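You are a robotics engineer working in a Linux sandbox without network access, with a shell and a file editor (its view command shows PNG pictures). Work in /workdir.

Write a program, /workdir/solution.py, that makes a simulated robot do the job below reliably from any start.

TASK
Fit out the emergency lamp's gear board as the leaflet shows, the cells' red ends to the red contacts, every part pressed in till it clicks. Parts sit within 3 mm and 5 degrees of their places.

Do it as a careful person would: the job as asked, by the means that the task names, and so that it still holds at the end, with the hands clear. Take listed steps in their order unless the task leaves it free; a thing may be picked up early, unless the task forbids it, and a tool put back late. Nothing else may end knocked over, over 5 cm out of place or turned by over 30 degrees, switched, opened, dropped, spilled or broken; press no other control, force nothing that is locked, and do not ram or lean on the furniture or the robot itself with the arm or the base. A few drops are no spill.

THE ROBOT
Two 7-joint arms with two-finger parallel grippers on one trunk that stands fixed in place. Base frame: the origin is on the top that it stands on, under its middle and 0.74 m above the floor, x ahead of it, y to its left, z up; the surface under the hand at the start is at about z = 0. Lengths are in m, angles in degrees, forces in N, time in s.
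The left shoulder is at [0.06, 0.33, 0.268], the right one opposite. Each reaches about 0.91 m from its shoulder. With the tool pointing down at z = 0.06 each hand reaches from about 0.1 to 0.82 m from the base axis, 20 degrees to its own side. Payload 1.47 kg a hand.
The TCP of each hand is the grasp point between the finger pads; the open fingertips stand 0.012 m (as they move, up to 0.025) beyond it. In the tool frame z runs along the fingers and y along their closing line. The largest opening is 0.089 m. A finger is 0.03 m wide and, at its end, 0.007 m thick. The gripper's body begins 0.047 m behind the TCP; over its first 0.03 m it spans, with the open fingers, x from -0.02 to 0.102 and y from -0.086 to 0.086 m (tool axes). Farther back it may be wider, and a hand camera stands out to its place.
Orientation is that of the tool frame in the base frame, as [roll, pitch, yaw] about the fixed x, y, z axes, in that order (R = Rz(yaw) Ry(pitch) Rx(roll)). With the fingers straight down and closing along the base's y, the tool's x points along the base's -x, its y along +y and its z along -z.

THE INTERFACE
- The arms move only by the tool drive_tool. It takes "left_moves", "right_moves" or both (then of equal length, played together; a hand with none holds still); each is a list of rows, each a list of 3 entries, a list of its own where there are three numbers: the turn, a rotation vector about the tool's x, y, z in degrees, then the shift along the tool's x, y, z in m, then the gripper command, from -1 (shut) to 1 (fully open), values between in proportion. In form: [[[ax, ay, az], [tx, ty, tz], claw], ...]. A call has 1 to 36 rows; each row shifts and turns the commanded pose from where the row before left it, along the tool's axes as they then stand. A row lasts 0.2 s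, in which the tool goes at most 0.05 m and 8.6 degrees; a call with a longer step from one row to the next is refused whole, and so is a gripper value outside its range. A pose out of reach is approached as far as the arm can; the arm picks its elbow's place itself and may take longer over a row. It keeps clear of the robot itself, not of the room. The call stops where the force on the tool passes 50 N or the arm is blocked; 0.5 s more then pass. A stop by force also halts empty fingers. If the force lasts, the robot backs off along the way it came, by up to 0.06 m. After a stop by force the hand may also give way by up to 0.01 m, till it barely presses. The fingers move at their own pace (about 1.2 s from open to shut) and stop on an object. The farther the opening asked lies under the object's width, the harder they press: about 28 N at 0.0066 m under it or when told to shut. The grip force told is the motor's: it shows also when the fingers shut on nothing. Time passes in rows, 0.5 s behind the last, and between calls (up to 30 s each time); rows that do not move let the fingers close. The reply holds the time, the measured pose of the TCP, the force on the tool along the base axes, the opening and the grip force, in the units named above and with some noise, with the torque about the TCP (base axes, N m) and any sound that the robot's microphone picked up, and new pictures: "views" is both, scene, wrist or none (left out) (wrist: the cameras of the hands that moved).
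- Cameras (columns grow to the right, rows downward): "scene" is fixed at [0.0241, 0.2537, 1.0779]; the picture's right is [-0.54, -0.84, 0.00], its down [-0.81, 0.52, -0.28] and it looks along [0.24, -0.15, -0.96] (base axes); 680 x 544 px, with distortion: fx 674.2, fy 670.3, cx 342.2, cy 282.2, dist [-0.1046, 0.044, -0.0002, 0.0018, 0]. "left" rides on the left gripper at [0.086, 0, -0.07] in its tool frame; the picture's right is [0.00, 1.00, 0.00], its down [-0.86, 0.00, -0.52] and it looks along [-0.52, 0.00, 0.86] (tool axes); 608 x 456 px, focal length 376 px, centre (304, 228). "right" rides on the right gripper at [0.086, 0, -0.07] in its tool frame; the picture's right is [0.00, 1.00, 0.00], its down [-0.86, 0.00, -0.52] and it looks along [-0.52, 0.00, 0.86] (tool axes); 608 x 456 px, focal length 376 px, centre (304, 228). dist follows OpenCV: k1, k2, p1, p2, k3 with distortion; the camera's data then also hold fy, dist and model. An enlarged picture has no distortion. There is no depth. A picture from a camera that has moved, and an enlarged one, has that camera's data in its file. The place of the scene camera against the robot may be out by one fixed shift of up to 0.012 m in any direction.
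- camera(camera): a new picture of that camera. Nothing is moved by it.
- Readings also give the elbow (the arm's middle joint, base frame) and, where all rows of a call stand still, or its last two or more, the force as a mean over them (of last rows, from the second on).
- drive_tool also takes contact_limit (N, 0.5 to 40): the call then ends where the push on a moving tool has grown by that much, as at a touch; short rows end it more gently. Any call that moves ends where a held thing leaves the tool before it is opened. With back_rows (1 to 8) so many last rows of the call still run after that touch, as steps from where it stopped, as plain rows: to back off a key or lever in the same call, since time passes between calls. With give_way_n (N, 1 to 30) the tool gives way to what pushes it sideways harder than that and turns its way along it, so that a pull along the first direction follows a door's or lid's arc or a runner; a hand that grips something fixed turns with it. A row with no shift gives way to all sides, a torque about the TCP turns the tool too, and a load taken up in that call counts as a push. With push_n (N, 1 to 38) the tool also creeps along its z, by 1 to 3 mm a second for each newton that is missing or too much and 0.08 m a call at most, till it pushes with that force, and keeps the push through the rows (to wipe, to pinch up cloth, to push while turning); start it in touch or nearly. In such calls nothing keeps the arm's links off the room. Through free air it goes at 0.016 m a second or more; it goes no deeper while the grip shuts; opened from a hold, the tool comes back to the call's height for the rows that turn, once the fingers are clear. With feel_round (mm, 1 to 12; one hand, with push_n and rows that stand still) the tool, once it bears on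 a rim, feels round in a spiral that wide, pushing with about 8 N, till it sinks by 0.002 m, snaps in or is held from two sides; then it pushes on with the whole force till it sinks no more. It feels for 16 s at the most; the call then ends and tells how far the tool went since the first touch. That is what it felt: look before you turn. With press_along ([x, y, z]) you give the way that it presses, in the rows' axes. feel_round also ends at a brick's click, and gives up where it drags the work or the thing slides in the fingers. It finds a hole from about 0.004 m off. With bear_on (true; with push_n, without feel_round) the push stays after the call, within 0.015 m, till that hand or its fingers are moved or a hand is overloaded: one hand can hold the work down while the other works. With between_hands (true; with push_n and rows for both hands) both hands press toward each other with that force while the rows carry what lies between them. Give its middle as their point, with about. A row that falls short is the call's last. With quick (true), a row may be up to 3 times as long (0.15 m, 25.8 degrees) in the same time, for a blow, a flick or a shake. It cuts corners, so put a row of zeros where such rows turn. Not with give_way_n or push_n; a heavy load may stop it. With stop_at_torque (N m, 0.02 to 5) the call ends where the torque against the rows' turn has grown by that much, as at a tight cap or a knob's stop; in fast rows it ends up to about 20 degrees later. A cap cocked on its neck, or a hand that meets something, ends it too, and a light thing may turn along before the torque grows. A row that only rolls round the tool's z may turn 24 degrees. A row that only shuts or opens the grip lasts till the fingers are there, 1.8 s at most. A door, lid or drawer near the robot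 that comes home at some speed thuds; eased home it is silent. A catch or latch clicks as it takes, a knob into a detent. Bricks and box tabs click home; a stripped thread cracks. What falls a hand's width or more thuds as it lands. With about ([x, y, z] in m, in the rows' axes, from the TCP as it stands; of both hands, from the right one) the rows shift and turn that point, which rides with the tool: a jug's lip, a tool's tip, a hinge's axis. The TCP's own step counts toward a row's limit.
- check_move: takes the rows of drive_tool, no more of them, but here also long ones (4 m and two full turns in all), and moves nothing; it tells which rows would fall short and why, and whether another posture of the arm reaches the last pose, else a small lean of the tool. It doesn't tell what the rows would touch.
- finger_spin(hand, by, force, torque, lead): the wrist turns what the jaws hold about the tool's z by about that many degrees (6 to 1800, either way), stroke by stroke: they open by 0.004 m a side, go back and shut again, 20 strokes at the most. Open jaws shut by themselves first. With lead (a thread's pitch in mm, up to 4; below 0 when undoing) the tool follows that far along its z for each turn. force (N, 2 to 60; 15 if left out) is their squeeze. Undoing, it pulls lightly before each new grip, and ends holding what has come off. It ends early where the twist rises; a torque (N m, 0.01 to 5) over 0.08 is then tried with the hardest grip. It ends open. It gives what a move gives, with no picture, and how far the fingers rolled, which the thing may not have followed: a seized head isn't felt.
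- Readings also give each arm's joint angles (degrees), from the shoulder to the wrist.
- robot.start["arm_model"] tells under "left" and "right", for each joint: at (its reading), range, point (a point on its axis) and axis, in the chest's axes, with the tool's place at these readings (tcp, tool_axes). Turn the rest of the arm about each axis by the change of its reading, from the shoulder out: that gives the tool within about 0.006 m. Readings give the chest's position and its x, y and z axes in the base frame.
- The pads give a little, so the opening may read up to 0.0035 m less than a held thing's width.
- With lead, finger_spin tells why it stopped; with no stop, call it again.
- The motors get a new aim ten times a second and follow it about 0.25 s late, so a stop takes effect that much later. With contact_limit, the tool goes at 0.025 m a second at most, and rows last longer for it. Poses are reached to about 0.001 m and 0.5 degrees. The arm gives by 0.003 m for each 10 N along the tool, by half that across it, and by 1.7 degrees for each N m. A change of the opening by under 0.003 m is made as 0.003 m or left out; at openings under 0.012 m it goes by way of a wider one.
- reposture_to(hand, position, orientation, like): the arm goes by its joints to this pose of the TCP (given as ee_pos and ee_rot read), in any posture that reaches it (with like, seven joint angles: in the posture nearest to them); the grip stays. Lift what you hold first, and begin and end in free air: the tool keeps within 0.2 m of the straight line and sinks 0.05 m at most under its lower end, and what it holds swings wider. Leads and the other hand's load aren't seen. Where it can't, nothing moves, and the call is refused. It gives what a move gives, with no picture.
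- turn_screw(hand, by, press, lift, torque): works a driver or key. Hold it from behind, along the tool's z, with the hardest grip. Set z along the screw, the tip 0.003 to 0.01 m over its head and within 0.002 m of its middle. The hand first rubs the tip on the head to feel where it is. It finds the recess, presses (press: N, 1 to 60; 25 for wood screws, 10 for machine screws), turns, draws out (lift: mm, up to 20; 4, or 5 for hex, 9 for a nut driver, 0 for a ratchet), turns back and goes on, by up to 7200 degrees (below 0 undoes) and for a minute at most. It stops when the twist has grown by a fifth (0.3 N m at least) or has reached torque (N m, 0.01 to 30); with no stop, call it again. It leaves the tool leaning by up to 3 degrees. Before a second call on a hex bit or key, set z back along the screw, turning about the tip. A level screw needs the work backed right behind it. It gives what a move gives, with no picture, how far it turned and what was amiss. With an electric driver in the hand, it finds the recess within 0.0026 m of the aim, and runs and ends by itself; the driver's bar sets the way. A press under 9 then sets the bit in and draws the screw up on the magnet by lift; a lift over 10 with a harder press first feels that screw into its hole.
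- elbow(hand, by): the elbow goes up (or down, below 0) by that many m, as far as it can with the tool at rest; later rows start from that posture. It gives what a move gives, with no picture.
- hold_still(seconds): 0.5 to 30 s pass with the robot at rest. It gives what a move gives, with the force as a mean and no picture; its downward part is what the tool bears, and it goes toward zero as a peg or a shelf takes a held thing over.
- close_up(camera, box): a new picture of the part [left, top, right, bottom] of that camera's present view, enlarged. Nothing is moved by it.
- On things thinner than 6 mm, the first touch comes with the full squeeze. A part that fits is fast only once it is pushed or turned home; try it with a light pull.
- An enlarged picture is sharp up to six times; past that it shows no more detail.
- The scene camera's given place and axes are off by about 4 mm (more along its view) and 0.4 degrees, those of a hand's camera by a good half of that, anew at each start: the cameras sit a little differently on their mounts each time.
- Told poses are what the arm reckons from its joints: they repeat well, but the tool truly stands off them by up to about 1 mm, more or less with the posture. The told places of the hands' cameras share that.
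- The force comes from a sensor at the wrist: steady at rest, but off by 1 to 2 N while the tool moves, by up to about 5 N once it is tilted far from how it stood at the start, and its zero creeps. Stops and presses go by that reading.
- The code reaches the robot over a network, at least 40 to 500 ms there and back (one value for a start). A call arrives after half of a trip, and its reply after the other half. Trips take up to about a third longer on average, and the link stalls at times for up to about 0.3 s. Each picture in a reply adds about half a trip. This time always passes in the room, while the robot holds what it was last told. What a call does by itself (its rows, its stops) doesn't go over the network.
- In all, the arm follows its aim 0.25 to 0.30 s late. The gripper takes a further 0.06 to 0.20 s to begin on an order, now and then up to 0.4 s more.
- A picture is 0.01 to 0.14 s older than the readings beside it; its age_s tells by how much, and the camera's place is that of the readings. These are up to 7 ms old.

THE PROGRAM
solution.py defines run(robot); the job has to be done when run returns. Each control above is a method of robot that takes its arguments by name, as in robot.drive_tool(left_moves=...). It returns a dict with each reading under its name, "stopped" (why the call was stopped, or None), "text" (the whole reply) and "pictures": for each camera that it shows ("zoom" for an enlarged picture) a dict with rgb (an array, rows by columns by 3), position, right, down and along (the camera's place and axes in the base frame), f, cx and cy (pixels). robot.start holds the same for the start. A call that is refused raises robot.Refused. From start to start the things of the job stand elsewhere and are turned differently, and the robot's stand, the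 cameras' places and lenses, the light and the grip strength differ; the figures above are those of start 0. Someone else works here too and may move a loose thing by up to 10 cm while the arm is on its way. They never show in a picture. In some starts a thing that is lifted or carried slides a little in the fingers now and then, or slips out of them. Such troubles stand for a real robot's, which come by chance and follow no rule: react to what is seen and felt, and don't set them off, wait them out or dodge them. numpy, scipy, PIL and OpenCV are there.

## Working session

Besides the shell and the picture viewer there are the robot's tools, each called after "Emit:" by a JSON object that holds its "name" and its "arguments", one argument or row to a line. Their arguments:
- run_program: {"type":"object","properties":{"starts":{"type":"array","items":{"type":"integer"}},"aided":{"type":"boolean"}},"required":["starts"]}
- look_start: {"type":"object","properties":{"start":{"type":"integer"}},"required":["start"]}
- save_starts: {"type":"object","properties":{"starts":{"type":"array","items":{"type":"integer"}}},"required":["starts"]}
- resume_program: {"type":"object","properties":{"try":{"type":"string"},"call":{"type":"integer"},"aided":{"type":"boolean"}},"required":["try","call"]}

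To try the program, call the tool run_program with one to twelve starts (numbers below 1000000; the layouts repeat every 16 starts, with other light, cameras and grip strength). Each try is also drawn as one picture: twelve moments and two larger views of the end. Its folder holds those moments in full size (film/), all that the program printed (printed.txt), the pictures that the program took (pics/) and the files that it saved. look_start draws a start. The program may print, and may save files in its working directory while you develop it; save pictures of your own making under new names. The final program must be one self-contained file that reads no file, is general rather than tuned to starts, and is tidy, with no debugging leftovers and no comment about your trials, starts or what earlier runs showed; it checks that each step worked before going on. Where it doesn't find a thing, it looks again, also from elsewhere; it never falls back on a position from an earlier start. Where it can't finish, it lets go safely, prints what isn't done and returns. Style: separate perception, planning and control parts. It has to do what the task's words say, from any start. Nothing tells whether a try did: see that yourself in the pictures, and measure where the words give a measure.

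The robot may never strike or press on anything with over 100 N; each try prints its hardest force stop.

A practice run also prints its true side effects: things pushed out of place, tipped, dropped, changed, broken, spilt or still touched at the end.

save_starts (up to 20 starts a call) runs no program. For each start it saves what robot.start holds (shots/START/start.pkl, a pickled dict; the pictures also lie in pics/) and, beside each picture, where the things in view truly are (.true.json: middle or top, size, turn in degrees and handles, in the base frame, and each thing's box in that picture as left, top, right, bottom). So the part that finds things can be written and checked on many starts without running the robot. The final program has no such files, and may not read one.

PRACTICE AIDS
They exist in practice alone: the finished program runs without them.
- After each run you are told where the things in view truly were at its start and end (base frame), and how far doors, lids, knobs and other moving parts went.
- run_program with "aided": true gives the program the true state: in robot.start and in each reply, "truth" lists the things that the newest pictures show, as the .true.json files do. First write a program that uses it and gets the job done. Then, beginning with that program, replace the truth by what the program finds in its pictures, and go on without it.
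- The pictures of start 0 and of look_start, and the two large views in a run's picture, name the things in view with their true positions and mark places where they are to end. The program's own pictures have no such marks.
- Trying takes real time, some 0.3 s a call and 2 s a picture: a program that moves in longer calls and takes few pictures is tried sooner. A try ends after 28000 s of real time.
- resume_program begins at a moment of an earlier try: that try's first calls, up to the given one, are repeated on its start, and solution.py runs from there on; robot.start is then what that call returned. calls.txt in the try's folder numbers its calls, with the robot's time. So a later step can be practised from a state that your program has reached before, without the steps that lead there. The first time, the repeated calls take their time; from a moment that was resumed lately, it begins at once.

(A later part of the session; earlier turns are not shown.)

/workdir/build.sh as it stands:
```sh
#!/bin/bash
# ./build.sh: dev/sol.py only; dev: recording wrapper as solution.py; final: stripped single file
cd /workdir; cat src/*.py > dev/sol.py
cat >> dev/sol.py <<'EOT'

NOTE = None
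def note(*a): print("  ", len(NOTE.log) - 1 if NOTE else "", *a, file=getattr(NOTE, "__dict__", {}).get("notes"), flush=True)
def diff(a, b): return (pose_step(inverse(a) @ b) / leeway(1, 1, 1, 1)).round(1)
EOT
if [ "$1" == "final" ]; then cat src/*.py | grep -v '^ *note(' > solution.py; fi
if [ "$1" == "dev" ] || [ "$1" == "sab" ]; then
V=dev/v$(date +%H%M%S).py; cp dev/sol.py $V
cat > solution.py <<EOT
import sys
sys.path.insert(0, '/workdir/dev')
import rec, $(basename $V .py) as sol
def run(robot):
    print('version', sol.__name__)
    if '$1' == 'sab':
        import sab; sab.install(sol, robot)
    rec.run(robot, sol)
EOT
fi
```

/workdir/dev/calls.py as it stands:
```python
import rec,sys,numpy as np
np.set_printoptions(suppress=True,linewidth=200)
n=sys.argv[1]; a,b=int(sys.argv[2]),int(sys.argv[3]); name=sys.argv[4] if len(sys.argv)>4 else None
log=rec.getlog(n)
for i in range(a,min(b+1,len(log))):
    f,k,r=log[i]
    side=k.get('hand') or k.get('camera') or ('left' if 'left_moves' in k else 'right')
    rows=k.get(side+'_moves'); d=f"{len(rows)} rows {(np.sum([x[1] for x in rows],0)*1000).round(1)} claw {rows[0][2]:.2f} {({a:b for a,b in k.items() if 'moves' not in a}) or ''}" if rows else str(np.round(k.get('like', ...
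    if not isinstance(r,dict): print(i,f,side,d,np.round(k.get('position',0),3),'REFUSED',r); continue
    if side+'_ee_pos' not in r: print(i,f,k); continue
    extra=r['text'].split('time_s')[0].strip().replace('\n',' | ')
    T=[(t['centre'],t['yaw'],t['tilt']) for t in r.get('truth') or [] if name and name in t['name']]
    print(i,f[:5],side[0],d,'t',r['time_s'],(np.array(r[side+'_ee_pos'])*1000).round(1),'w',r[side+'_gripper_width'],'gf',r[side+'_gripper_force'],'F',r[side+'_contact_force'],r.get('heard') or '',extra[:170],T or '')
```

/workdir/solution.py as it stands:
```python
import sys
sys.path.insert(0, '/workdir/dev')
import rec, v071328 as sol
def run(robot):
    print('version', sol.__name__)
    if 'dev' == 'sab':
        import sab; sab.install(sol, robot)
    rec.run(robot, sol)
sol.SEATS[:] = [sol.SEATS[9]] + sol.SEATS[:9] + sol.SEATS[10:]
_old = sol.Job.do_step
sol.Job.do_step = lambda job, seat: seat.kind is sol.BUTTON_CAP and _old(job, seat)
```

```bash
cd /workdir && cat src/40_robot.py src/50_control.py
```

```text
# =============================================================================
# Planning: the arms, the room, and the ways through it
# =============================================================================

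SIDES = ("left", "right")
POINTING_DOWN = turn("x", np.pi)
UPPER_ARM = np.array([0.0525, 0.0, 0.293])
FOREARM = np.array([-0.0775, 0.0, 0.3425])
WRIST = np.array([-0.076, 0.0, 0.2473])

# Capsules round the right arm's links as (link, one end, other end, radius); link 7 is the tool.
LINK_CAPSULES = [
    (0, (0, 0, -0.268), (0, 0, -0.06), 0.048),
    (0, (0.014, 0, -0.22), (0.014, 0, -0.22), 0.054),
    (0, (0.014, 0, -0.187), (0.014, 0, -0.187), 0.060),
    (0, (0.008, 0, -0.14), (0.008, 0, -0.14), 0.052),
    (1, (0, -0.008, 0), (0, 0.03, 0), 0.058),
    (2, (0, 0.075, 0), (0, 0.075, 0.09), 0.048),
    (2, (0, 0.06, 0.11), (0, 0, 0.16), 0.046),
    (3, (0, 0, 0.19), (0.0525, 0, 0.293), 0.048),
    (4, (0, -0.07, 0), (-0.0775, -0.06, 0.07), 0.047),
    (4, (-0.0775, -0.03, 0.08), (-0.0775, 0, 0.16), 0.044),
    (5, (0, -0.01, -0.15), (0, -0.07, -0.09), 0.040),
    (5, (0, -0.07, -0.05), (0, -0.06, 0), 0.040),
    (6, (0, -0.02, 0), (-0.076, 0, 0), 0.042),
    (6, (-0.076, 0, -0.02), (-0.076, 0, 0.08), 0.044),
    (7, (0, -0.012, -0.115), (0, 0.012, -0.115), 0.042),
    (7, (0, -0.025, -0.075), (0, 0.025, -0.075), 0.028),
    (7, (0.045, 0, -0.10), (0.086, 0, -0.075), 0.021),
]
TRUNK_CAPSULES = [
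    ((0, 0, 0.0), (0, 0, 0.035), 0.054),
    ((0.048, 0.015, 0.068), (-0.11, 0.015, 0.068), 0.020),
    ((0.048, -0.015, 0.068), (-0.11, -0.015, 0.068), 0.020),
    ((0, 0, 0.08), (-0.20, 0, 0.80), 0.028),
]
TRUNK_BALLS = np.vstack([capsule_balls(*capsule) for capsule in TRUNK_CAPSULES])
HAND_BALLS = np.vstack([capsule_balls(*capsule) for link, *capsule in LINK_CAPSULES if link == 7])
FOOT_COLLAR = turned(14, 0, [(36, 131), (85, 131)], facets=48)  # the widest part of an arm's foot
FINGER_WIDTH = 31 * MM


def tip_reach(opening):
    """How far the fingertips stand beyond the TCP; they swing forward as they shut."""
    return np.sqrt(0.055 ** 2 - (opening / 2 - 0.009) ** 2) - 0.030


def finger_solids(opening):
    """The fingers in the tool frame: plate, backing, knuckle and link of each."""
    tip, inner = tip_reach(opening) / MM, opening / 2 / MM
    return [block(0, side * (inner + (near + far) / 2), width, far - near, tip - top, tip - bottom)
            for side in (-1, 1)
            for width, near, far, bottom, top in ((31, 0, 7, 0, 38), (17, 7, 13, 8, 38), (29, 2, 19, 38, 70),
                                                  (18, 19, 48, 48, 85))]


def finger_balls(opening):
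    tip, inner = tip_reach(opening), opening / 2
    return np.array([[0, side * (inner + out), tip - up, radius] for side in (-1, 1)
                     for out, up, radius in ((0.003, 0.014, 0.016), (0.008, 0.038, 0.017), (0.020, 0.068, 0.023))])


def hand_pose(position, heading, lean=0.0):
    """A tool pointing down, its camera on the heading's side; a positive lean lifts the camera."""
    return shift(*position) @ turn("z", heading) @ POINTING_DOWN @ turn("y", lean)


class Chain:
    """Kinematics and outline of one arm. The left arm mirrors the right one."""

    def __init__(self, side, start):
        model = start["arm_model"][side]
        self.mirror = np.sign(model["axis"][0][2])
        self.signs = np.array([self.mirror, 1] * 3 + [self.mirror])
        self.shoulder = np.add(model["point"][0], start["chest position"])
        self.limits = np.array(model["range"]) * DEG
        balls = [(link, ball * [1, self.mirror, 1, 1])
                 for link, *capsule in LINK_CAPSULES for ball in capsule_balls(*capsule)]
        self.ball_links = np.array([link for link, _ in balls])
        self.link_balls = np.array([ball for _, ball in balls])

    def frames(self, joints):
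        """The frames of the foot, the six links and the tool, for one posture or many."""
        a = np.moveaxis(np.asarray(joints) * self.signs, -1, 0)
        steps = [turn("z", a[0]), turn("y", a[1]), turn("z", a[2]), shift(*UPPER_ARM) @ turn("y", a[3]),
                 shift(*FOREARM) @ turn("z", a[4]), turn("y", a[5]), shift(*WRIST) @ turn("z", a[6] + np.pi)]
        foot = np.broadcast_to(shift(*self.shoulder), steps[0].shape)
        return np.stack(list(itertools.accumulate(steps, np.matmul, initial=foot)), -3)

    def tool(self, joints):
        return self.frames(joints)[..., 7, :, :]

    def balls(self, joints, extra):
        """Centres, radii and link numbers of the outline, with extra balls given in the tool frame."""
        balls, links = np.vstack([self.link_balls, extra]), np.r_[self.ball_links, np.full(len(extra), 7)]
        frames = self.frames(joints)[..., links, :3, :]
        return np.einsum("...kij,kj->...ki", frames[..., :3], balls[:, :3]) + frames[..., 3], balls[:, 3], links

    def allows(self, joints):
        """Which postures keep off the joints' stops and have the elbow up."""
        margins = np.array([7, 7, 7, 1.7, 7, 7, 12]) * DEG
        within = ((joints > self.limits[:, 0] + margins) & (joints < self.limits[:, 1] - margins)).all(1)
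        return within & (np.abs(joints[:, [0, 2, 4]]) < np.array([140, 110, 70]) * DEG).all(1) & (joints[:, 5] > -40 * DEG)

    def followed(self, joints, pose):
        """The postures that these become as the tool goes to a pose nearby, and which of them get there."""
        for _ in range(4):
            frames = self.frames(joints)[:, 1:]
            axes = np.where(np.arange(7)[:, None] % 2, frames[..., :3, 1], frames[..., :3, 2]) * self.signs[:, None]
            rates = np.concatenate([np.cross(axes, place_of(frames[:, 6:]) - place_of(frames)), axes], -1)
            misses = np.c_[place_of(pose) - place_of(frames[:, 6]),
                           Rotation.from_matrix(pose[:3, :3] @ np.swapaxes(frames[:, 6, :3, :3], 1, 2)).as_rotvec()]
            joints = joints + (rates @ np.linalg.solve(np.swapaxes(rates, 1, 2) @ rates + 1e-5 * np.eye(6), misses[..., None]))[..., 0]
        return joints, self.allows(joints) & (norm(misses) < 2 * MM)

    def postures(self, pose):
        """The elbow-up postures that reach a pose, sampled along the last joint."""
        a7 = np.arange(-174, 175, 2) * DEG
        wrist = pose @ turn("z", -np.pi - a7) @ shift(*-WRIST)
        span = place_of(wrist) - self.shoulder
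        upper, fore = norm(UPPER_ARM), norm(FOREARM)
        bend = (norm(span) ** 2 - upper ** 2 - fore ** 2) / (2 * upper * fore)
        a4 = (np.arccos(np.clip(bend, -1, 1)) + np.arctan2(UPPER_ARM[0], UPPER_ARM[2])
              - np.arctan2(FOREARM[0], FOREARM[2]))
        from_elbow = apply(turn("y", -a4), UPPER_ARM) + FOREARM
        from_wrist = np.einsum("nji,nj->ni", wrist[:, :3, :3], span)
        square = from_elbow[:, 0] ** 2 - from_wrist[:, 1] ** 2
        across = np.sign(from_elbow[:, 0]) * np.sqrt(np.maximum(square, 0))
        found = []
        for reach in (across, -across):
            a6 = wrap(np.arctan2(reach, from_elbow[:, 2]) - np.arctan2(from_wrist[:, 0], from_wrist[:, 2]))
            a5 = wrap(np.arctan2(0, from_elbow[:, 0]) - np.arctan2(from_wrist[:, 1], reach))
            rest = wrist @ turn("y", -a6) @ turn("z", -a5) @ turn("y", -a4)
            for way in (1, -1):
                a1 = np.arctan2(way * rest[:, 1, 2], way * rest[:, 0, 2])
                a2 = way * np.arccos(np.clip(rest[:, 2, 2], -1, 1))
                a3 = np.arctan2(way * rest[:, 2, 1], -way * rest[:, 2, 0])
                joints = np.stack([a1, a2, a3, a4, a5, a6, a7], 1) * self.signs
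                found.append(joints[(np.abs(bend) < 0.98) & (square > 0)])
        joints = np.vstack(found)
        return joints[self.allows(joints)]


# =============================================================================
# Control: moving an arm, feeling, and taking pictures
# =============================================================================

MOST_ROWS = 32


class Dropped(Setback):
    """A part has left the fingers."""

    def __init__(self, thing):
        super().__init__("it slipped out of the fingers")
        self.thing = thing


class Arm:
    """One arm with its gripper and camera. Its aim is the commanded pose, its pose the measured one."""

    def __init__(self, robot, side):
        self.robot, self.side, self.chain = robot, side, Chain(side, robot.start)
        self.mount, self.calibrated, self.balance = CAMERA_MOUNT, False, WhiteBalance()
        self.opening = FULL_OPENING
        self.load = None      # the part that it holds, in the tool frame
        self.at_work = True   # away from its parking place
        self.way_out = None   # the pose from which it has slid to a grasp
        self.refused = []     # postures that it would not go to
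        self.clicks = 0
        self._read(robot.start)
        self.aim = self.pose

    @property
    def held(self):
        return replace(self.load, pose=self.pose @ self.load.pose)

    def is_near(self, tool):
        """Whether the hand is so nearly over or under this pose that it can go straight there."""
        return norm((place_of(tool) - place_of(self.pose))[:2]) < 30 * MM and gap_between(tool, self.pose)[1] < 20 * DEG

    def height_over(self, tool):
        return self.pose[2, 3] - tool[2, 3]

    def is_in(self, joints):
        return np.abs(joints - self.joints).max() < 25 * DEG

    def _read(self, reply):
        def reading(name):
            return np.array(reply[f"{self.side}_{name}"])

        self.pose = make_pose(Rotation.from_euler("xyz", reading("ee_rot"), degrees=True), reading("ee_pos"))
        self.joints, self.force = reading("joint angles") * DEG, reading("contact_force")
        self.width = float(reading("gripper_width"))
        self.clicks += "snap" in str(reply.get("heard"))

    def _command(self, control, **arguments):
        try:
            reply = control(**arguments)
        except self.robot.Refused as refusal:
            self.refused.append(np.radians(arguments.get("like", np.degrees(self.joints))))
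            raise Setback(f"the {self.side} arm refused a move") from refusal
        self._read(reply)
        note("stopped", reply["stopped"][:150], self.width) if reply["stopped"] and "row's line" not in reply["stopped"] else None
        note("heard", reply["heard"]) if reply.get("heard") and reply["heard"] != "snap" else None
        shortfall = gap_between(self.pose, self.aim)[0] * ("out of reach" in reply["text"])
        if reply["stopped"] or shortfall:
            self.aim = self.pose
        if self.load and self.width < 4 * MM:
            lost, self.load = self.held, None
            raise Dropped(lost)
        if shortfall > 3 * MM:
            note("short", reply["text"].split("time_s")[0][:250])
            self.refused.append(self.joints)
            raise Setback(f"the {self.side} arm fell short")
        return reply

    def _drive(self, poses, **options):
        claw = float(np.clip(2 * self.opening / FULL_OPENING - 1, -1, 1))
        steps = [pose_step(inverse(first) @ second) for first, second in zip([self.aim, *poses], poses)]
        self.aim = poses[-1]
        rows = [[(step[3:] / DEG).tolist(), step[:3].tolist(), claw] for step in steps]
        return self._command(self.robot.drive_tool, **{f"{self.side}_moves": rows}, **options)

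    def _halted(self):
        """Raises the setback for a move that ended early; by then the fingers may be shutting on nothing."""
        self._drive([self.aim] * 3)
        raise Setback(f"the {self.side} arm was stopped on its way")

    def travel(self, route):
        """Goes through the postures in hops so short that the arm keeps to the planned way."""
        for start, end in zip([self.joints, *route], route):
            hops = int(np.ceil(max(np.abs((end - start) / DEG / ([45] * 6 + [120])).max(), 1)))
            for joints in np.linspace(start, end, hops + 1)[1:]:
                target = self.chain.tool(joints)
                angles = Rotation.from_matrix(target[:3, :3]).as_euler("xyz", degrees=True)
                if self._command(self.robot.reposture_to, hand=self.side, position=place_of(target).tolist(),
                                 orientation=angles.tolist(), like=(joints / DEG).tolist())["stopped"]:
                    self._halted()
                self.aim = target

    def move(self, target, stride=20 * MM, contact=None):
        """Goes straight toward a pose, till it is there or meets a push of so many newtons."""
        start = self.aim
        line = pose_step(inverse(start) @ target)
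        count = int(np.ceil(max(norm(line[:3]) / stride, norm(line[3:]) / (5 * DEG), 1)))
        poses = [start @ step_pose(line * (k + 1) / count) for k in range(count)]
        for first in range(0, count, MOST_ROWS):
            stopped = self._drive(poses[first:first + MOST_ROWS], **({"contact_limit": contact} if contact else {}))["stopped"]
            if stopped and "row's line" in stopped:
                share = place_of(inverse(start) @ self.pose) @ line[:3] / max(line[:3] @ line[:3], 1e-12)
                self.aim = start @ step_pose(line * np.clip(share, 0, 1))
                return
            if stopped:
                self._halted()

    def slide_to(self, entry, tool):
        """Comes down at the entry and slides on from there to the tool's pose, feeling its way."""
        for target, stride, way_out in ((entry, 10 * MM, None), (tool, 5 * MM, entry)):
            self.way_out = way_out
            self.move(target, stride, contact=5)
            if gap_between(self.pose, target)[0] > 3 * MM:
                raise Setback("the fingers didn't get down to it")

    def rise(self, above=0.0):
        """Goes back the way that it came, and straight up to carry height or so much above it."""
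        way_out, self.way_out = self.way_out, None
        if way_out is not None:
            self.move(way_out)
        target = raised(at_carry_height(self.aim, self.width, self.load), above)
        if target[2, 3] > self.aim[2, 3] + 1 * MM:
            self.move(target)

    def set_opening(self, opening):
        if opening != self.opening:
            self.opening = opening
            self._drive([self.aim])

    def let_go(self):
        thing, self.load = self.held, None
        self.set_opening(self.width + RELEASE_GAP)
        return thing

    def downward(self, depth):
        """The change of aim for a straight push; the arm yields toward its shoulder, so the aim leans that way too."""
        return depth * (0.4 * unit((self.chain.shoulder - place_of(self.aim)) * [1, 1, 0]) - [0, 0, 1])

    def press(self, most_force, most_travel):
        """From a touch, pushes down step by step till a click, the force or the travel ends it."""
        self._drive([self.aim] * 2)
        clicks, top, rest_force = self.clicks, self.pose[2, 3], self.force
        push = np.zeros(3)
        while self.clicks == clicks and push[2] < most_force and top - self.pose[2, 3] < most_travel:
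            step = self.downward(3 * MM) * [push[2] > 2, push[2] > 2, 1] + push * [1, 1, 0] / 5000
            if self._drive([shift(*step) @ self.aim] * 3)["stopped"] or self.pose[2, 3] - self.aim[2, 3] > 35 * MM:
                break
            push = self.force - rest_force
        note("press", round(1000 * (top - self.pose[2, 3]), 1), push.round(1), self.clicks - clicks)
        self.relax()

    def wiggle(self, radius):
        """From a touch, circles once under a light push, so that the held part slips off an edge."""
        pushing, angles = shift(*self.downward(2.5 * MM)) @ self.aim, np.arange(11) * np.pi / 4
        self._drive([*shift(radius * np.cos(angles), radius * np.sin(angles)) @ pushing, pushing])
        self.relax()

    def relax(self):
        """Takes the push off by aiming where the tool is."""
        self.move(shift(*(place_of(self.pose) - place_of(self.aim))) @ self.aim)

    def _view(self, picture):
        if self.pose[2, 3] > 0.1:
            self.balance.take_in(picture["rgb"])
        view = View(picture, place_of(self.pose), self.mount, self.balance.gains)
        margin = int((1 if self.calibrated else 3) * MM * view.focal / 0.11)
        view.free &= ~view.outline(finger_solids(self.width), view.tool, margin)
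        return view

    def first_view(self):
        return self._view(self.robot.start["pictures"][self.side])

    def look(self):
        picture = self._drive([self.aim], views="wrist")["pictures"][self.side]
        return self._view(picture)

    def look_closely(self, points):
        """An enlarged view of the part of the picture that has these points in it."""
        whole = self.robot.start["pictures"][self.side]
        size = np.array(whole["rgb"].shape[1::-1])
        local = apply(inverse(self.pose @ self.mount), points)
        pixels = [whole["cx"], whole["cy"]] + whole["f"] * local[:, :2] / np.maximum(local[:, 2:], 0.02)
        half = size / 2 * np.clip(((np.ptp(pixels, axis=0) + 50) / size).max(), 0.25, 1)
        middle = np.clip((pixels.min(0) + pixels.max(0)) / 2, half, size - half)
        box = np.r_[middle - half, middle + half].astype(int).tolist()
        return self._view(self.robot.close_up(camera=self.side, box=box)["pictures"]["zoom"])
```

```bash
cd /workdir && cat runs/031_start28/printed.txt | head -30; cat runs/031_start28/notes.txt | cut -c1-200
```

```text
version v071328
calls 104 real 248 cpu 47 home 1
button cap: the left arm refused a move. | button cap: the left arm refused a move. | Not done: cell, cell, cell, clamp bar, charger module, relay, relay, mains fuse, battery fuse, medium terminal block, wide terminal block, narrow terminal block
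   4 search left []
   8 search left []
   13 search right []
   17 search right []
   22 search left [('butt', 0.9)]
   22 plan left [118. 257.   8.] [ 49. -31.   8. 170.   2.  71.  -5.] 7.0
   33 calibration 1.5 [ 0.3 -0.8  1.5 -0.6  0.2  0.   0.  -0.   0.1 -0.4 -0.6  0. ]
   33 mount [ 0.7 -2.   3.8 -0.2  0.   0. ]
   37 plan left [ 219. -331.    8.] [ 77.  52.  -1.  61.   1.  66. -26.] 5.7
Setback with the button cap: the left arm refused a move.
   40 at
   40 plan left [ 219. -331.    8.] [ 85.  53. -15.  61.  13.  67. -31.] 5.6
Setback with the button cap: the left arm refused a move.
   41 at
   41 plan left [ 219. -331.    8.] [ 76.  53.   2.  60.  -2.  67. 126.] 5.9
   45 not there 0.4
   45 plan right [119. 258.   8.] [ 32.  30.  48. 126.   2.  12. 128.] 7.5
   56 calibration 1.2 [-0.4 -0.4 -1.2 -0.4 -0.2 -0.   0.  -0.1 -0.  -0.2  0.8 -0. ]
   56 mount [-0.9 -0.9 -3.  -0.1 -0.1 -0. ]
   59 plan left [ 389. -310.    8.] [ 64.  71.  -1.  27.   0.  82. -86.] 7.6
   66 not there 0.45
   66 plan right [119. 257.   7.] [ 28.  35.  51. 118.   2.  25. 110.] 7.9
   73 pick right [119.7 257.    7.2] 108 0 0.74 lean -30 cost 6.0 True
   77 refit 1.0 [ 0.1  0.3 -0.6 -0.3  0.6  0. ]
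   83 refit 0.74 [ 0.1 -0.1  0.2  0.1 -0.2  0. ]
   83 rival 0.83 [ 1.8  0.8 -0.6  4.5 -7.6  0. ]
   86 refit 0.96 [ 0.1  0.   0.  -0.1  0.2 -0. ]
   86 board 0.82 [ 0.4 -0.3 -0.2 -0.  -0.  -0. ]
   88 touch [-1.  -0.  -2.3  0.1  0.   0. ] [ 0.3 -0.2 -0.7]
   95 top 0.7
   98 press 1.6 [-0.4 -2.1  9.5] 1
   101 check 1.0 [-0.2  0.1  0.2 -0.1 -0.1 -0. ] -0.7 True
1. The button cap is home.
Not done: cell, cell, cell, clamp bar, charger module, relay, relay, mains fuse, battery fuse, medium terminal block, wide terminal block, narrow terminal block
```

```bash
cd /workdir/dev && python calls.py 31.28 36 43 2>&1 | cut -c1-600; cat ../src/45_planner.py
```

```text
36 repos l [ 49. -31.   8. 170.   2.  71.  -5.] t 78.2 [131.8 233.1  86. ] w 0.0888 gf 0.2 F [-0.8, 0.3, -0.5]   
37 drive l 1 rows [ 0. -0. -0.] claw 1.00 {'views': 'wrist'} t 79.0 [132.1 233.   87. ] w 0.0888 gf 0.0 F [-0.6, -0.1, -0.6]   
38 repos l [ 58.  -3.   6. 133.   2.  69. -12.] t 82.3 [203.3  26.  141.2] w 0.0888 gf 0.1 F [-1.0, -0.3, -0.3]   
39 repos l [ 68.  25.   2.  97.   1.  68. -19.] t 84.1 [ 238.  -174.   140.3] w 0.0888 gf 0.1 F [-0.7, 0.0, 0.1]   
40 reposture_to left [ 77.  52.  -1.  61.   1.  66. -26.] [ 0.217 -0.337  0.093] REFUSED it found no way there; nothing moved
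41 reposture_to left [ 85.  53. -15.  61.  13.  67. -31.] [ 0.217 -0.337  0.093] REFUSED it found no way there; nothing moved
42 repos l [71. 39.  3. 79. -1. 67. 54.] t 88.4 [ 231.3 -264.1  120.4] w 0.0888 gf 0.1 F [-0.5, 0.2, -0.3]   
43 repos l [ 76.  53.   2.  60.  -2.  67. 126.] t 90.6 [ 209.3 -340.6   92.8] w 0.0888 gf 0.2 F [-1.1, 0.4, -0.1]   
FULL_OPENING, SHUT = 0.0888, 0.0
RELEASE_GAP = 5 * MM
CARRY_HEIGHT = 0.068   # of the lowest point of the hand and its load
TRANSIT_FLOOR = 0.050  # nothing on the bench is higher
OPEN_FINGERS = finger_balls(FULL_OPENING)
LEANS = np.arange(-30, 61, 15) * DEG


class Setback(Exception):
    """A step went wrong in a way that another try may put right."""


@dataclass(eq=False)
class Grasp:
    thing: Thing
    hold: np.ndarray  # the tool's pose in the part's frame
    width: float
    lean: float
    cost: float

    def __post_init__(self):
        self.pose = self.thing.pose @ self.hold


@dataclass(eq=False)
class Transfer:
    """How an arm takes a part to a goal, with the postures from which it goes down at either end."""
    arm: "Arm"
    grasp: Grasp
    entry: np.ndarray  # where the hand comes down before it slides to the grasp
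    opening: float
    goal: np.ndarray
    over_part: np.ndarray
    over_goal: np.ndarray
    cost: float
    to_seat: bool = False


@lru_cache(maxsize=64)
def finger_points(opening):
    solids = finger_solids(opening)
    return np.vstack([np.r_[solid.corners, solid.edges(4 * MM)[:, 0], solid.spots(6 * MM)[:, 0]] for solid in solids[:3] + solids[4:7]])


@lru_cache(maxsize=None)
def bearing_points(kind, axis):
    """The points of a part on which pads that close along this axis can bear."""
    body = kind.shape.solids[0].corners
    on_line = kind.round_about not in (None, axis)
    return np.array(list(itertools.product(*(
        [0.0] if k == axis or on_line and k != kind.round_about
        else np.arange(body[:, k].min() + 1 * MM, body[:, k].max(), (1 if on_line else 2) * MM) for k in range(3)))))


def grasps_of(thing, leans=LEANS, offsets=np.linspace(-1, 1, 9)):
    """The ways to pinch a part from above, with the fingertips clear of what it stands on."""
    kind, size = thing.kind, thing.kind.shape.size
    roll = inverse(thing.pose) @ levelled(thing)
    upward = (thing.pose @ roll)[2, :3]
    top = np.abs(upward).argmax()
    up = np.eye(3)[top] * np.sign(upward[top])
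    heights = [kind.grip_height if up[2] > 0 or kind.round_about == 0 else 2.5 * MM]
    if up[2] < 1 and kind.round_about != 0 or thing.is_perched:
        heights += [heights[0] + rise for rise in ((2 * MM,) if kind.round_about == 0 else (5 * MM, 10 * MM))]
    spins = turn("z", np.array([0, 30, 60]) * DEG) if kind.round_about == top else [roll]
    for axis in (k for k in range(3) if k != top and size[k] < 0.07):
        points, tip = bearing_points(kind, axis), tip_reach(size[axis])
        farthest = max(0.35 * size[3 - top - axis], 13 * MM)
        for closing, lean, offset, height in itertools.product(np.outer((1, -1), np.eye(3)[axis]), leans, offsets, heights):
            ahead, low_corner = np.cross(up, closing), max(FINGER_WIDTH / 2 * abs(np.sin(lean)) - kind.let_go_at / 2, 0)
            tips = ahead * offset * farthest + up * (height + low_corner - size[top] / 2)
            hold = make_pose(Rotation.from_matrix(np.transpose([ahead, closing, -up])), tips) @ turn("y", lean) @ shift(z=-tip)
            x, _, z = apply(inverse(hold), points).T
            borne = ((np.abs(x) < FINGER_WIDTH / 2) & (z < tip - 1.5 * MM)).sum()
            if borne >= (4 if kind.round_about == top else 8):
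                awkward = axis != 1 and kind.round_about != top
                cost = abs(lean) / (15 * DEG) + 1.2 * abs(offset) + 12 / min(borne, 24) + 2 * awkward + heights.index(height)
                yield from (Grasp(thing, spin @ hold, size[axis], lean, cost) for spin in spins)


def load_balls(load):
    """Balls round a part that is given in the tool frame."""
    size = load.kind.shape.size
    radius = norm(np.sort(size)[:2]) / 2
    end = np.eye(3)[size.argmax()] * max(size.max() / 2 - 0.6 * radius, 0)
    return capsule_balls(apply(load.pose, end), apply(load.pose, -end), radius)


def hand_balls(opening, load=None):
    return np.vstack([finger_balls(opening), load_balls(load)]) if load else finger_balls(opening)


def at_carry_height(tool, opening, load=None):
    points = np.vstack([finger_points(opening)] + ([apply(load.pose, load.kind.shape.corners)] if load else []))
    return raised(tool, CARRY_HEIGHT - apply(tool, points)[:, 2].min())


def entry_for(tool, sidling):
    """Where a hand comes down before it slides to its grasp between the pads' planes.

    Next to an arm's foot it leans away and sidles in from that side, its fingers wide open round the foot.
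    """
    way = tool[:3, 2] * [-1, -1, 0] if sidling else [0, 0, 1] - tool[2, 1] * tool[:3, 1]
    return shift(*unit(way) * 25 * MM) @ tool


def looking_at(target, distance, heading, lean):
    """The tool pose from which the camera has the target a little above the middle of its picture."""
    tool = hand_pose((0, 0, 0), heading, lean)
    return shift(*(target - apply(tool @ CAMERA_MOUNT, unit([0, -0.1, 1]) * distance))) @ tool


SEARCH_VIEWS = np.array([looking_at(np.array([x, y, 0]), 0.33, heading, 20 * DEG)
                         for x in np.arange(0.1, 0.55, 0.1) for y in np.arange(-0.5, 0.65, 0.1) for heading in circle(8)])


def discomfort(joints):
    """How far postures are from those that the arm keeps to by itself."""
    bent = np.abs(joints) / DEG
    return bent[:, 2] / 200 + bent[:, 4] / 60 + np.maximum(bent[:, 6] - 135, 0) / 30


def joint_travel(first, second):
    return norm((first - second) * [1, 1, 0.7, 1, 0.5, 0.5, 0.3])


class Planner:
    """Chooses grasps, postures, viewpoints and routes that keep clear of the room and of the robot."""

    def __init__(self, bench, arms, scene_camera):
        self.bench, self.arms = bench, arms
        self.fixed_balls = np.vstack([TRUNK_BALLS, np.r_[scene_camera, 0.09]])
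        self.collars = [FOOT_COLLAR.moved(shift(*arm.chain.shoulder[:2])) for arm in arms]
        self.random = np.random.default_rng(0)
        self.failed_grasps, self.view_uses = [], np.zeros(len(SEARCH_VIEWS))
        self.parked = {}
        for arm in arms:
            outward = np.sign(arm.chain.shoulder[1])
            joints = arm.chain.postures(hand_pose(arm.chain.shoulder + [0.22, 0.04 * outward, 0.26], 0.0))
            self.parked[arm] = joints[discomfort(joints).argmin()]

    def other(self, arm):
        return self.arms[1 - self.arms.index(arm)]

    def robot_balls(self, looking):
        """All of the robot that can get in the way of this arm's camera."""
        rows = [TRUNK_BALLS]
        for arm in self.arms:
            centres, radii, links = arm.chain.balls(arm.joints, finger_balls(arm.width))
            rows.append(np.c_[centres, radii][(links < 6) | (arm is not looking)])
        return np.vstack(rows)

    def room(self, arm, joints, extra, hand_floor=TRANSIT_FLOOR, other_joints=None):
        """For each posture, the room to spare at the bench, the walls, the leaflet, the trunk, the other arm,
        the arm itself, and the postures that it has refused.
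        """
        centres, radii, links = arm.chain.balls(joints, extra)
        moving, other = links > 1, self.other(arm)
        other_balls = other.chain.balls(self.parked[other] if other_joints is None else other_joints, OPEN_FINGERS)

        def gap(chosen, distances):
            return (distances.reshape(len(joints), -1) - radii[chosen]).min(1)

        def gap_to_balls(chosen, other_centres, other_radii):
            return gap(chosen, (cdist(centres[:, chosen].reshape(-1, 3), other_centres) - other_radii).min(1))

        first, second = np.nonzero(links[:, None] - links > np.where(links[:, None] == 7, 1, 2))
        apart = norm(centres[:, first] - centres[:, second]) - radii[second] - np.where(links[first] == 7, 0.022, 0.005)
        from_refused = joint_travel(joints[:, None], np.reshape(arm.refused, (-1, 7))).min(1, initial=np.pi)
        return np.c_[gap(moving, centres[:, moving, 2] - np.where(links[moving] < 7, TRANSIT_FLOOR, hand_floor)),
                     gap(moving, (self.bench.walls - centres[:, moving, :2]).min(-1)) - 0.03,
                     gap(moving, self.bench.leaflet.distance(centres[:, moving])) - 0.012,
                     gap_to_balls(moving, self.fixed_balls[:, :3], self.fixed_balls[:, 3]) - 0.005,
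                     gap_to_balls(moving, *other_balls[:2]) - 0.022,
                     gap(first, apart),
                     0.1 * (from_refused - 12 * DEG)]

    def posture(self, arm, tool, extra, down_to=None, spare=0.0):
        """The best posture for a pose, with so much room to spare, and its cost; or None.

        The arm must be free to go down from there to another pose.
        """
        lowest, floor = (tool, TRANSIT_FLOOR) if down_to is None else (down_to, -1.0)
        found = arm.chain.postures(lowest)
        found = found[discomfort(found).argsort()[:48:2]]
        rounds = [(found[:1], 0), (found[1:], 0)]
        if arm.is_near(tool):
            present, reached = arm.chain.followed(arm.joints[None], lowest)
            rounds.insert(0, (present[reached], -1.5))
        best = None, np.inf
        for lower, bonus in rounds:
            if len(lower) and discomfort(lower).min() + bonus < best[1] - 0.05:
                upper, reached = arm.chain.followed(lower, tool)
                high, low = self.room(arm, upper, extra), self.room(arm, lower, extra, hand_floor=floor)
                room = np.minimum(high, low)[:, 1:].min(1)
                cost = discomfort(lower) + bonus + np.maximum(0.025 - room, 0) * 60 + np.maximum(-room, 0) * 400
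                cost[~reached | (room < spare) | (low[:, 0] < 0)] = np.inf
                best = min(best, (upper[cost.argmin()], cost.min()), key=lambda choice: choice[1])
        return best if np.isfinite(best[1]) else None

    def hand_fits(self, tool, opening, ignored=(), foot_gap=6.5 * MM):
        """Whether the hand at this pose keeps off the table, the things on it and the arms' feet."""
        tips, body = apply(tool, finger_points(opening)), apply(tool, HAND_BALLS[:, :3])
        if tips[:, 2].min() < 1 * MM or (body[:, 2] - HAND_BALLS[:, 3]).min() < 14 * MM:
            return False
        if min(collar.distance(tips).min() for collar in self.collars) < foot_gap:
            return False
        low = body[:, 2] - HAND_BALLS[:, 3] < TRANSIT_FLOOR
        return self.bench.is_clear(tips, 1.2 * MM, ignored) and all(
            self.bench.is_clear(centre[None], radius, ignored) for centre, radius in zip(body[low], HAND_BALLS[low, 3]))

    def work_posture(self, arm, tool, opening, load=None, sidling=False):
        """The posture at carry height from which the arm goes down to this pose, and its cost, or None."""
        over = at_carry_height(entry_for(tool, sidling), opening, load)
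        return self.posture(arm, over, hand_balls(opening, load), down_to=tool, spare=-6 * MM * sidling)

    def posture_over(self, arm, tool):
        """The posture from which the arm can lower its load to this pose and let go of it there."""
        posture = self.work_posture(arm, tool, arm.width + RELEASE_GAP, arm.load)
        if not posture:
            raise Setback("it can't be brought there as it is held")
        return posture[0]

    def resting_place(self, arm):
        """A pose on bare table for the part that the arm holds and the posture over it; failing that, straight down."""
        held, options = arm.held, []
        upward = levelled(held)[2, :3]
        level, _ = Rotation.align_vectors([0, 0, 1], levelled(held)[:3, np.abs(upward).argmax()] * np.sign(upward[np.abs(upward).argmax()]))
        pose = make_pose(level * Rotation.from_matrix(held.pose[:3, :3]), (0, 0, 0))
        pose = raised(pose, -apply(pose, held.kind.shape.corners)[:, 2].min())
        for spot, heading in itertools.product(self.bench.free_spots(held.kind.shape.radius + 25 * MM), circle(8)):
            goal = shift(*spot) @ turn("z", heading) @ pose
            posture = self.work_posture(arm, goal @ inverse(arm.load.pose), arm.width, arm.load)
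            if posture:
                options.append((posture[1] + joint_travel(arm.joints, posture[0]), goal, posture[0]))
        below = raised(held.pose, -apply(held.pose, held.kind.shape.corners)[:, 2].min())
        return min(options, key=lambda option: option[0], default=(0, below, arm.joints))[1:]

    def press_posture(self, arm, top):
        """An arm, a pose that has its shut fingertips on this point, and the posture over it; the nearest first."""
        options = [(2 * (presser is not arm) + abs(lean) / 8 + abs(spin) / 90, presser, lean * DEG, spin * DEG)
                   for presser in self.arms for lean in (0, 15, -15, 30) for spin in range(-150, 181, 30)]
        best, choice = np.inf, None
        for cost, presser, lean, spin in sorted(options, key=lambda option: option[0]):
            tool = hand_pose(top, heading_of(arm.aim) + spin, lean) @ shift(np.sign(lean) * FINGER_WIDTH / 2, 0, -tip_reach(SHUT))
            posture = cost + 1 < best and self.hand_fits(raised(tool, 1 * MM), SHUT) and self.work_posture(presser, tool, SHUT)
            if posture and cost + posture[1] < best:
                best, choice = cost + posture[1], (presser, tool, posture[0])
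        if choice is None:
            raise Setback("no hand gets at its top")
        return choice

    def views_round(self, arm, target, distance):
        """Postures that look at a target from three sides, in the order in which the wrist passes them."""
        found = [self.posture(arm, looking_at(target, distance, heading, 10 * DEG), OPEN_FINGERS, spare=8 * MM)
                 for heading in circle(18)]
        postures = sorted((posture[0] for posture in found if posture), key=lambda joints: joints[6] * -np.sign(arm.joints[6] or 1))
        return [postures[k * len(postures) // 6] for k in (1, 3, 5)] if len(postures) >= 3 else postures

    def search_view(self, interest):
        """The arm and the posture from which a camera sees most of what is of interest, or None."""
        x, y, depth = np.moveaxis(apply(inverse(SEARCH_VIEWS @ CAMERA_MOUNT), SEARCH_GRID), -1, 0)
        seen = (depth < SHARP_RANGE) & (np.abs(x) < 0.75 * depth) & (y > -0.55 * depth) & (y < 0.12 * depth)
        gains = seen @ interest / (1 + self.view_uses)
        choices = []
        for index in np.argsort(-gains):
            for arm in self.arms:
                posture = self.posture(arm, SEARCH_VIEWS[index], OPEN_FINGERS, spare=8 * MM)
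                if posture:
                    effort = posture[1] + joint_travel(arm.joints, posture[0]) + 2 * self.other(arm).at_work
                    choices.append((gains[index] / (8 + effort), index, arm, posture[0]))
            if len(choices) >= 10:
                break
        if not choices:
            return None
        _, index, arm, joints = max(choices, key=lambda choice: choice[0])
        self.view_uses[index] += 1
        return arm, joints

    def route(self, arm, goal):
        """Postures that lead the arm to the goal, nowhere with less room than at either end or than is ample."""
        start, extra = arm.joints, hand_balls(arm.width, arm.load)

        def room(joints):
            return self.room(arm, joints, extra, other_joints=self.other(arm).joints)

        def free(first, second):
            count = 2 + int(joint_travel(first, second) / (2 * DEG))
            return (room(np.linspace(first, second, count)) > least).all()

        least = np.minimum(room(np.array([start, goal])).min(0) - 3 * MM, [0.0, 0.01, 0.02, 0.02, 0.02, 0.015, 0.0])
        if free(start, goal):
            return [goal]
        count = 300
        shares = self.random.uniform(-0.3, 1.3, (count, 2)).clip(0, 1)[:, [0, 0, 0, 0, 0, 0, 1]]
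        detours = self.random.normal(size=(count, 7)) * self.random.uniform(3, 35, (count, 1)) * DEG
        detours[:, 5] = detours[:, 5] / 3 - detours[:, 1] - detours[:, 3]
        nodes = (start + shares * (goal - start) + detours).clip(*(arm.chain.limits + [8 * DEG, -8 * DEG]).T)
        nodes = np.vstack([start, goal, nodes[(room(nodes) > least + 5 * MM).all(1)][:90]])
        lengths, checked = joint_travel(nodes[:, None], nodes) + 0.15, set()
        while True:
            before = dijkstra(lengths, indices=1, return_predecessors=True)[1]
            if before[0] < 0:
                raise Setback(f"no free way for the {arm.side} arm")
            path = [0]
            while path[-1] != 1:
                path.append(before[path[-1]])
            for first, second in zip(path, path[1:]):
                if (first, second) not in checked and not free(nodes[first], nodes[second]):
                    lengths[first, second] = lengths[second, first] = 0
                    break
                checked.add((first, second))
            else:
                return list(nodes[path[1:]])


class TransferSearch:
    """Looks for the best way to bring a part to its seat, straight or by way of a new grasp."""

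    def __init__(self, planner, seat):
        self.planner, self.bench, self.kind = planner, planner.bench, seat.kind
        self.seat_poses = raised(self.bench.board.pose @ seat.pose, seat.kind.let_go_at) @ seat.kind.alike
        self.known = {}

    def best(self, things, may_detour):
        """The best transfer of any of these parts, or None. Jostling others and sidling in are last resorts."""
        grasps = [grasp for thing in things for grasp in grasps_of(thing)]
        for grasp in grasps:
            failures = sum(np.all(np.less(gap_between(grasp.pose, pose), (5 * MM, 10 * DEG)))
                           for pose in self.planner.failed_grasps)
            grasp.cost += 2 * (1 - grasp.thing.trust) + 3 * failures
        for jostling, sidling in ((False, False), (True, False), (False, True)):
            direct = self._cheapest(self._to_seat(grasps), jostling, sidling)
            if direct and (direct.cost < 6 or not may_detour):
                return replace(direct, to_seat=True)
            detour = self._cheapest(self._to_table(grasps), jostling, sidling)
            if direct or detour:
                return detour if not direct or detour and detour.cost < direct.cost else replace(direct, to_seat=True)
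        return None

    def _to_seat(self, grasps):
        return [(grasp.cost, grasp, self.seat_poses) for grasp in grasps if tilt_of(levelled(grasp.thing)) < 35 * DEG]

    def _onward_cost(self, pose):
        """What it would cost to bring the part to its seat from this pose on the table."""
        grasps = [grasp for grasp in grasps_of(Thing(self.kind, pose), [0.0], [0, 1]) if grasp.cost < 2]
        onward = self._cheapest(self._to_seat(grasps), jostling=True)
        return min(onward.cost, 5) if onward else 5

    def _to_table(self, grasps):
        """Ways to set a part down on bare table, turned toward upright; it may topple the last few degrees."""
        kind, options = self.kind, []
        spots = self.bench.free_spots(kind.shape.radius + 25 * MM)
        places = [shift(*spot) @ turn("z", heading) for spot in spots for heading in circle(12)]
        onward = [0 if kind.round_about == 2 else self._onward_cost(raised(place, kind.shape.size[2] / 2)) for place in places]
        topple = (30 if kind.round_about == 2 else 12) * DEG
        for grasp, swing in itertools.product(grasps, (0, np.pi / 2, -np.pi / 2, np.pi / 2 - topple, topple - np.pi / 2)):
            if not LEANS[0] - 4 * DEG < grasp.lean + swing < LEANS[-1] + 4 * DEG:
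                continue
            resting = hand_pose((0, 0, 0), 0.0, grasp.lean + np.sign(swing) * np.pi / 2) @ inverse(grasp.hold)
            tool = hand_pose((0, 0, 0), 0.0, grasp.lean + swing)
            part, quarters_left = tool @ inverse(grasp.hold), round(tilt_of(resting) / (np.pi / 2))
            bottom = apply(part, kind.shape.corners)[:, 2].min()
            lowest = min(bottom, apply(tool, finger_points(grasp.width))[:, 2].min() - 2 * MM)
            cost = grasp.cost + (bottom - lowest) / (2 * MM) + (0 < abs(swing) < np.pi / 2) + 12 * quarters_left
            part = turn("z", 0 if quarters_left else -heading_of(resting)) @ shift(-part[0, 3], -part[1, 3], -lowest) @ part
            options += [(cost + later, grasp, [place @ part]) for place, later in zip(places, onward)]
        return options

    def _once(self, function, tool, *arguments):
        key = (function, tool.round(4).tobytes(), *arguments)
            self.known[key] = function(tool, *arguments)

    def _opening(self, tool, grasp, jostling, sidling):
        ignored = self.bench.loose + [grasp.thing] if jostling else [grasp.thing]
        poses = (tool, entry_for(tool, sidling))[:1 + sidling]
        if sidling and abs(grasp.lean) < 25 * DEG or not self.planner.hand_fits(tool, grasp.width, ignored, 0.5 * MM):
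            return None
        openings = [FULL_OPENING] if sidling else [grasp.width + 14 * MM, grasp.width + 8 * MM]
        return next((opening for opening in openings
                     if all(self.planner.hand_fits(pose, opening, ignored) for pose in poses)), None)

    def _posture(self, tool, arm, opening, sidling=False):
        return self.planner.work_posture(arm, tool, opening, sidling=sidling)

    def _cheapest(self, options, jostling, sidling=False):
        """Among the cheapest workable options of (cost, grasp, goals), the one that suits an arm best."""
        best, limit = None, np.inf
        for cost, grasp, goals in sorted(options, key=lambda option: option[0]):
            if cost > limit:
                break
            opening = self._once(self._opening, grasp.pose, grasp, jostling, sidling)
            for arm in self.planner.arms if opening else ():
                over_part = self._once(self._posture, grasp.pose, arm, opening, sidling)
                for goal in goals if over_part else ():
                    tool, release = goal @ grasp.hold, grasp.width + RELEASE_GAP
                    over_goal = self._once(self._posture, tool, arm, release)
                    if over_goal and self._once(self.planner.hand_fits, tool, release, (grasp.thing,)):
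                        way = joint_travel(arm.joints, over_part[0]) + joint_travel(over_part[0], over_goal[0])
                        total = cost + over_part[1] + over_goal[1] + 0.3 * way + (opening < grasp.width + 10 * MM)
                        limit = min(limit, max(cost + 0.2, total - 2))
                        if best is None or total < best.cost:
                            best = Transfer(arm, grasp, entry_for(grasp.pose, sidling), opening, goal,
                                            over_part[0], over_goal[0], total)
        return best
```

```bash
cd /workdir && ./build.sh dev && cat solution.py && cat dev/rec.py
```

```text
import sys
sys.path.insert(0, '/workdir/dev')
import rec, v071933 as sol
def run(robot):
    print('version', sol.__name__)
    if 'dev' == 'sab':
        import sab; sab.install(sol, robot)
    rec.run(robot, sol)
import pickle,copy,time,glob,cv2,numpy as np
def strip(r):
    r=dict(r); r['pictures']={k:{a:b for a,b in p.items() if a!='rgb'} for k,p in (r.get('pictures') or {}).items()}; return r
class Rec:
    def __init__(s,robot): s.r=robot; s.start=robot.start; s.Refused=robot.Refused; s.log=[('start',{},strip(robot.start))]
    def __getattr__(s,name):
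        f=getattr(s.r,name)
        def call(**k):
            t0=time.time()
            if len(s.log)>s.cap: raise End('cap')
            try: r=f(**k)
            except s.Refused as e: s.log.append((name,k,str(e))); raise
            s.log.append((name,k,dict(strip(r),wall=time.time()-t0))); return r
        return call
def run(robot,sol,cap=1100):
    R=Rec(robot); R.cap=cap; R.notes=open('notes.txt','w'); sol.NOTE=R; t0=time.time(); c0=time.process_time()
    import builtins; said=[]
    def say(*a,**k):
        if 'file' in k: return builtins.print(*a,**k)
        builtins.print(*a,file=R.notes,flush=True); said.append(' '.join(map(str,a)))
    sol.print=say
    old=sol.FallenSearch
    class Saving(old):
        def __init__(s,views,lost,others,*a):
            out=[]
            for v in views:
                d=dict(v.__dict__); d['image']=d['image'].astype(np.float16); del d['masks']; out.append(d)
            n=len(R.log)-1; T={}
            for e in R.log[-8:]:
                if isinstance(e[2],dict) and e[2].get('truth'): T=e[2]['truth']
            board=[t for t in others if t.kind.is_board]
            steps=sum('is home' in x for x in said)
            pickle.dump(dict(views=out,kind=lost.kind.name,steps=steps,lost=lost.pose,others=[(t.kind.name,t.pose,t.trust) for t in others],truth=T),open(f'fall_{n:04d}.pkl','wb'))
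            old.__init__(s,views,lost,others,*a)
    sol.FallenSearch=Saving
    try: sol.run(R)
    except End: say('CAPPED')
    finally:
        pickle.dump(R.log,open('rec.pkl','wb')); print('calls',len(R.log),'real',round(time.time()-t0),'cpu',round(time.process_time()-c0),'home',sum('is home' in x for x in said))
        print(' | '.join(x.replace('Setback with the ','') for x in said if 'is home' not in x)[:700])
def folder(n):
    n=str(n).split('.'); return glob.glob(f'/workdir/runs/{int(n[0]):03d}_start'+(n[1] if len(n)>1 else '*'))[0]
def picfile(n,i,log,k):
    if i==0: return f'{folder(n)}/pics/000_{k}.png'
    files=sorted(glob.glob(folder(n)+'/pics/*.png'),key=lambda f:int(f.split('/')[-1].split('_')[0]))[3:]
    return files[sum(len(e[2]['pictures']) for e in log[1:i] if isinstance(e[2],dict))]
def reply(n,i,log):
    r=copy.deepcopy(log[i][2])
    for k,p in r['pictures'].items(): p['rgb']=cv2.imread(picfile(n,i,log,k))[:,:,::-1].copy()
    return r
def getlog(n): return pickle.load(open(glob.glob(folder(n)+'/**/rec.pkl',recursive=True)[0],'rb'))
class End(BaseException): pass
class Replay:
    class Refused(Exception): pass
    def __init__(s,n,stop=10**9): s.n=n; s.all=getlog(n); s.log=s.all[:1]; s.start=reply(n,0,s.all); s.stop=stop
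    def __getattr__(s,name):
        def call(**k):
            i=len(s.log)
            if i>=min(s.stop,len(s.all)) or s.all[i][0]!=name: raise End((i,name))
            s.log.append(s.all[i])
            if isinstance(s.all[i][2],str): raise s.Refused(s.all[i][2])
            return reply(s.n,i,s.all)
        return call
```

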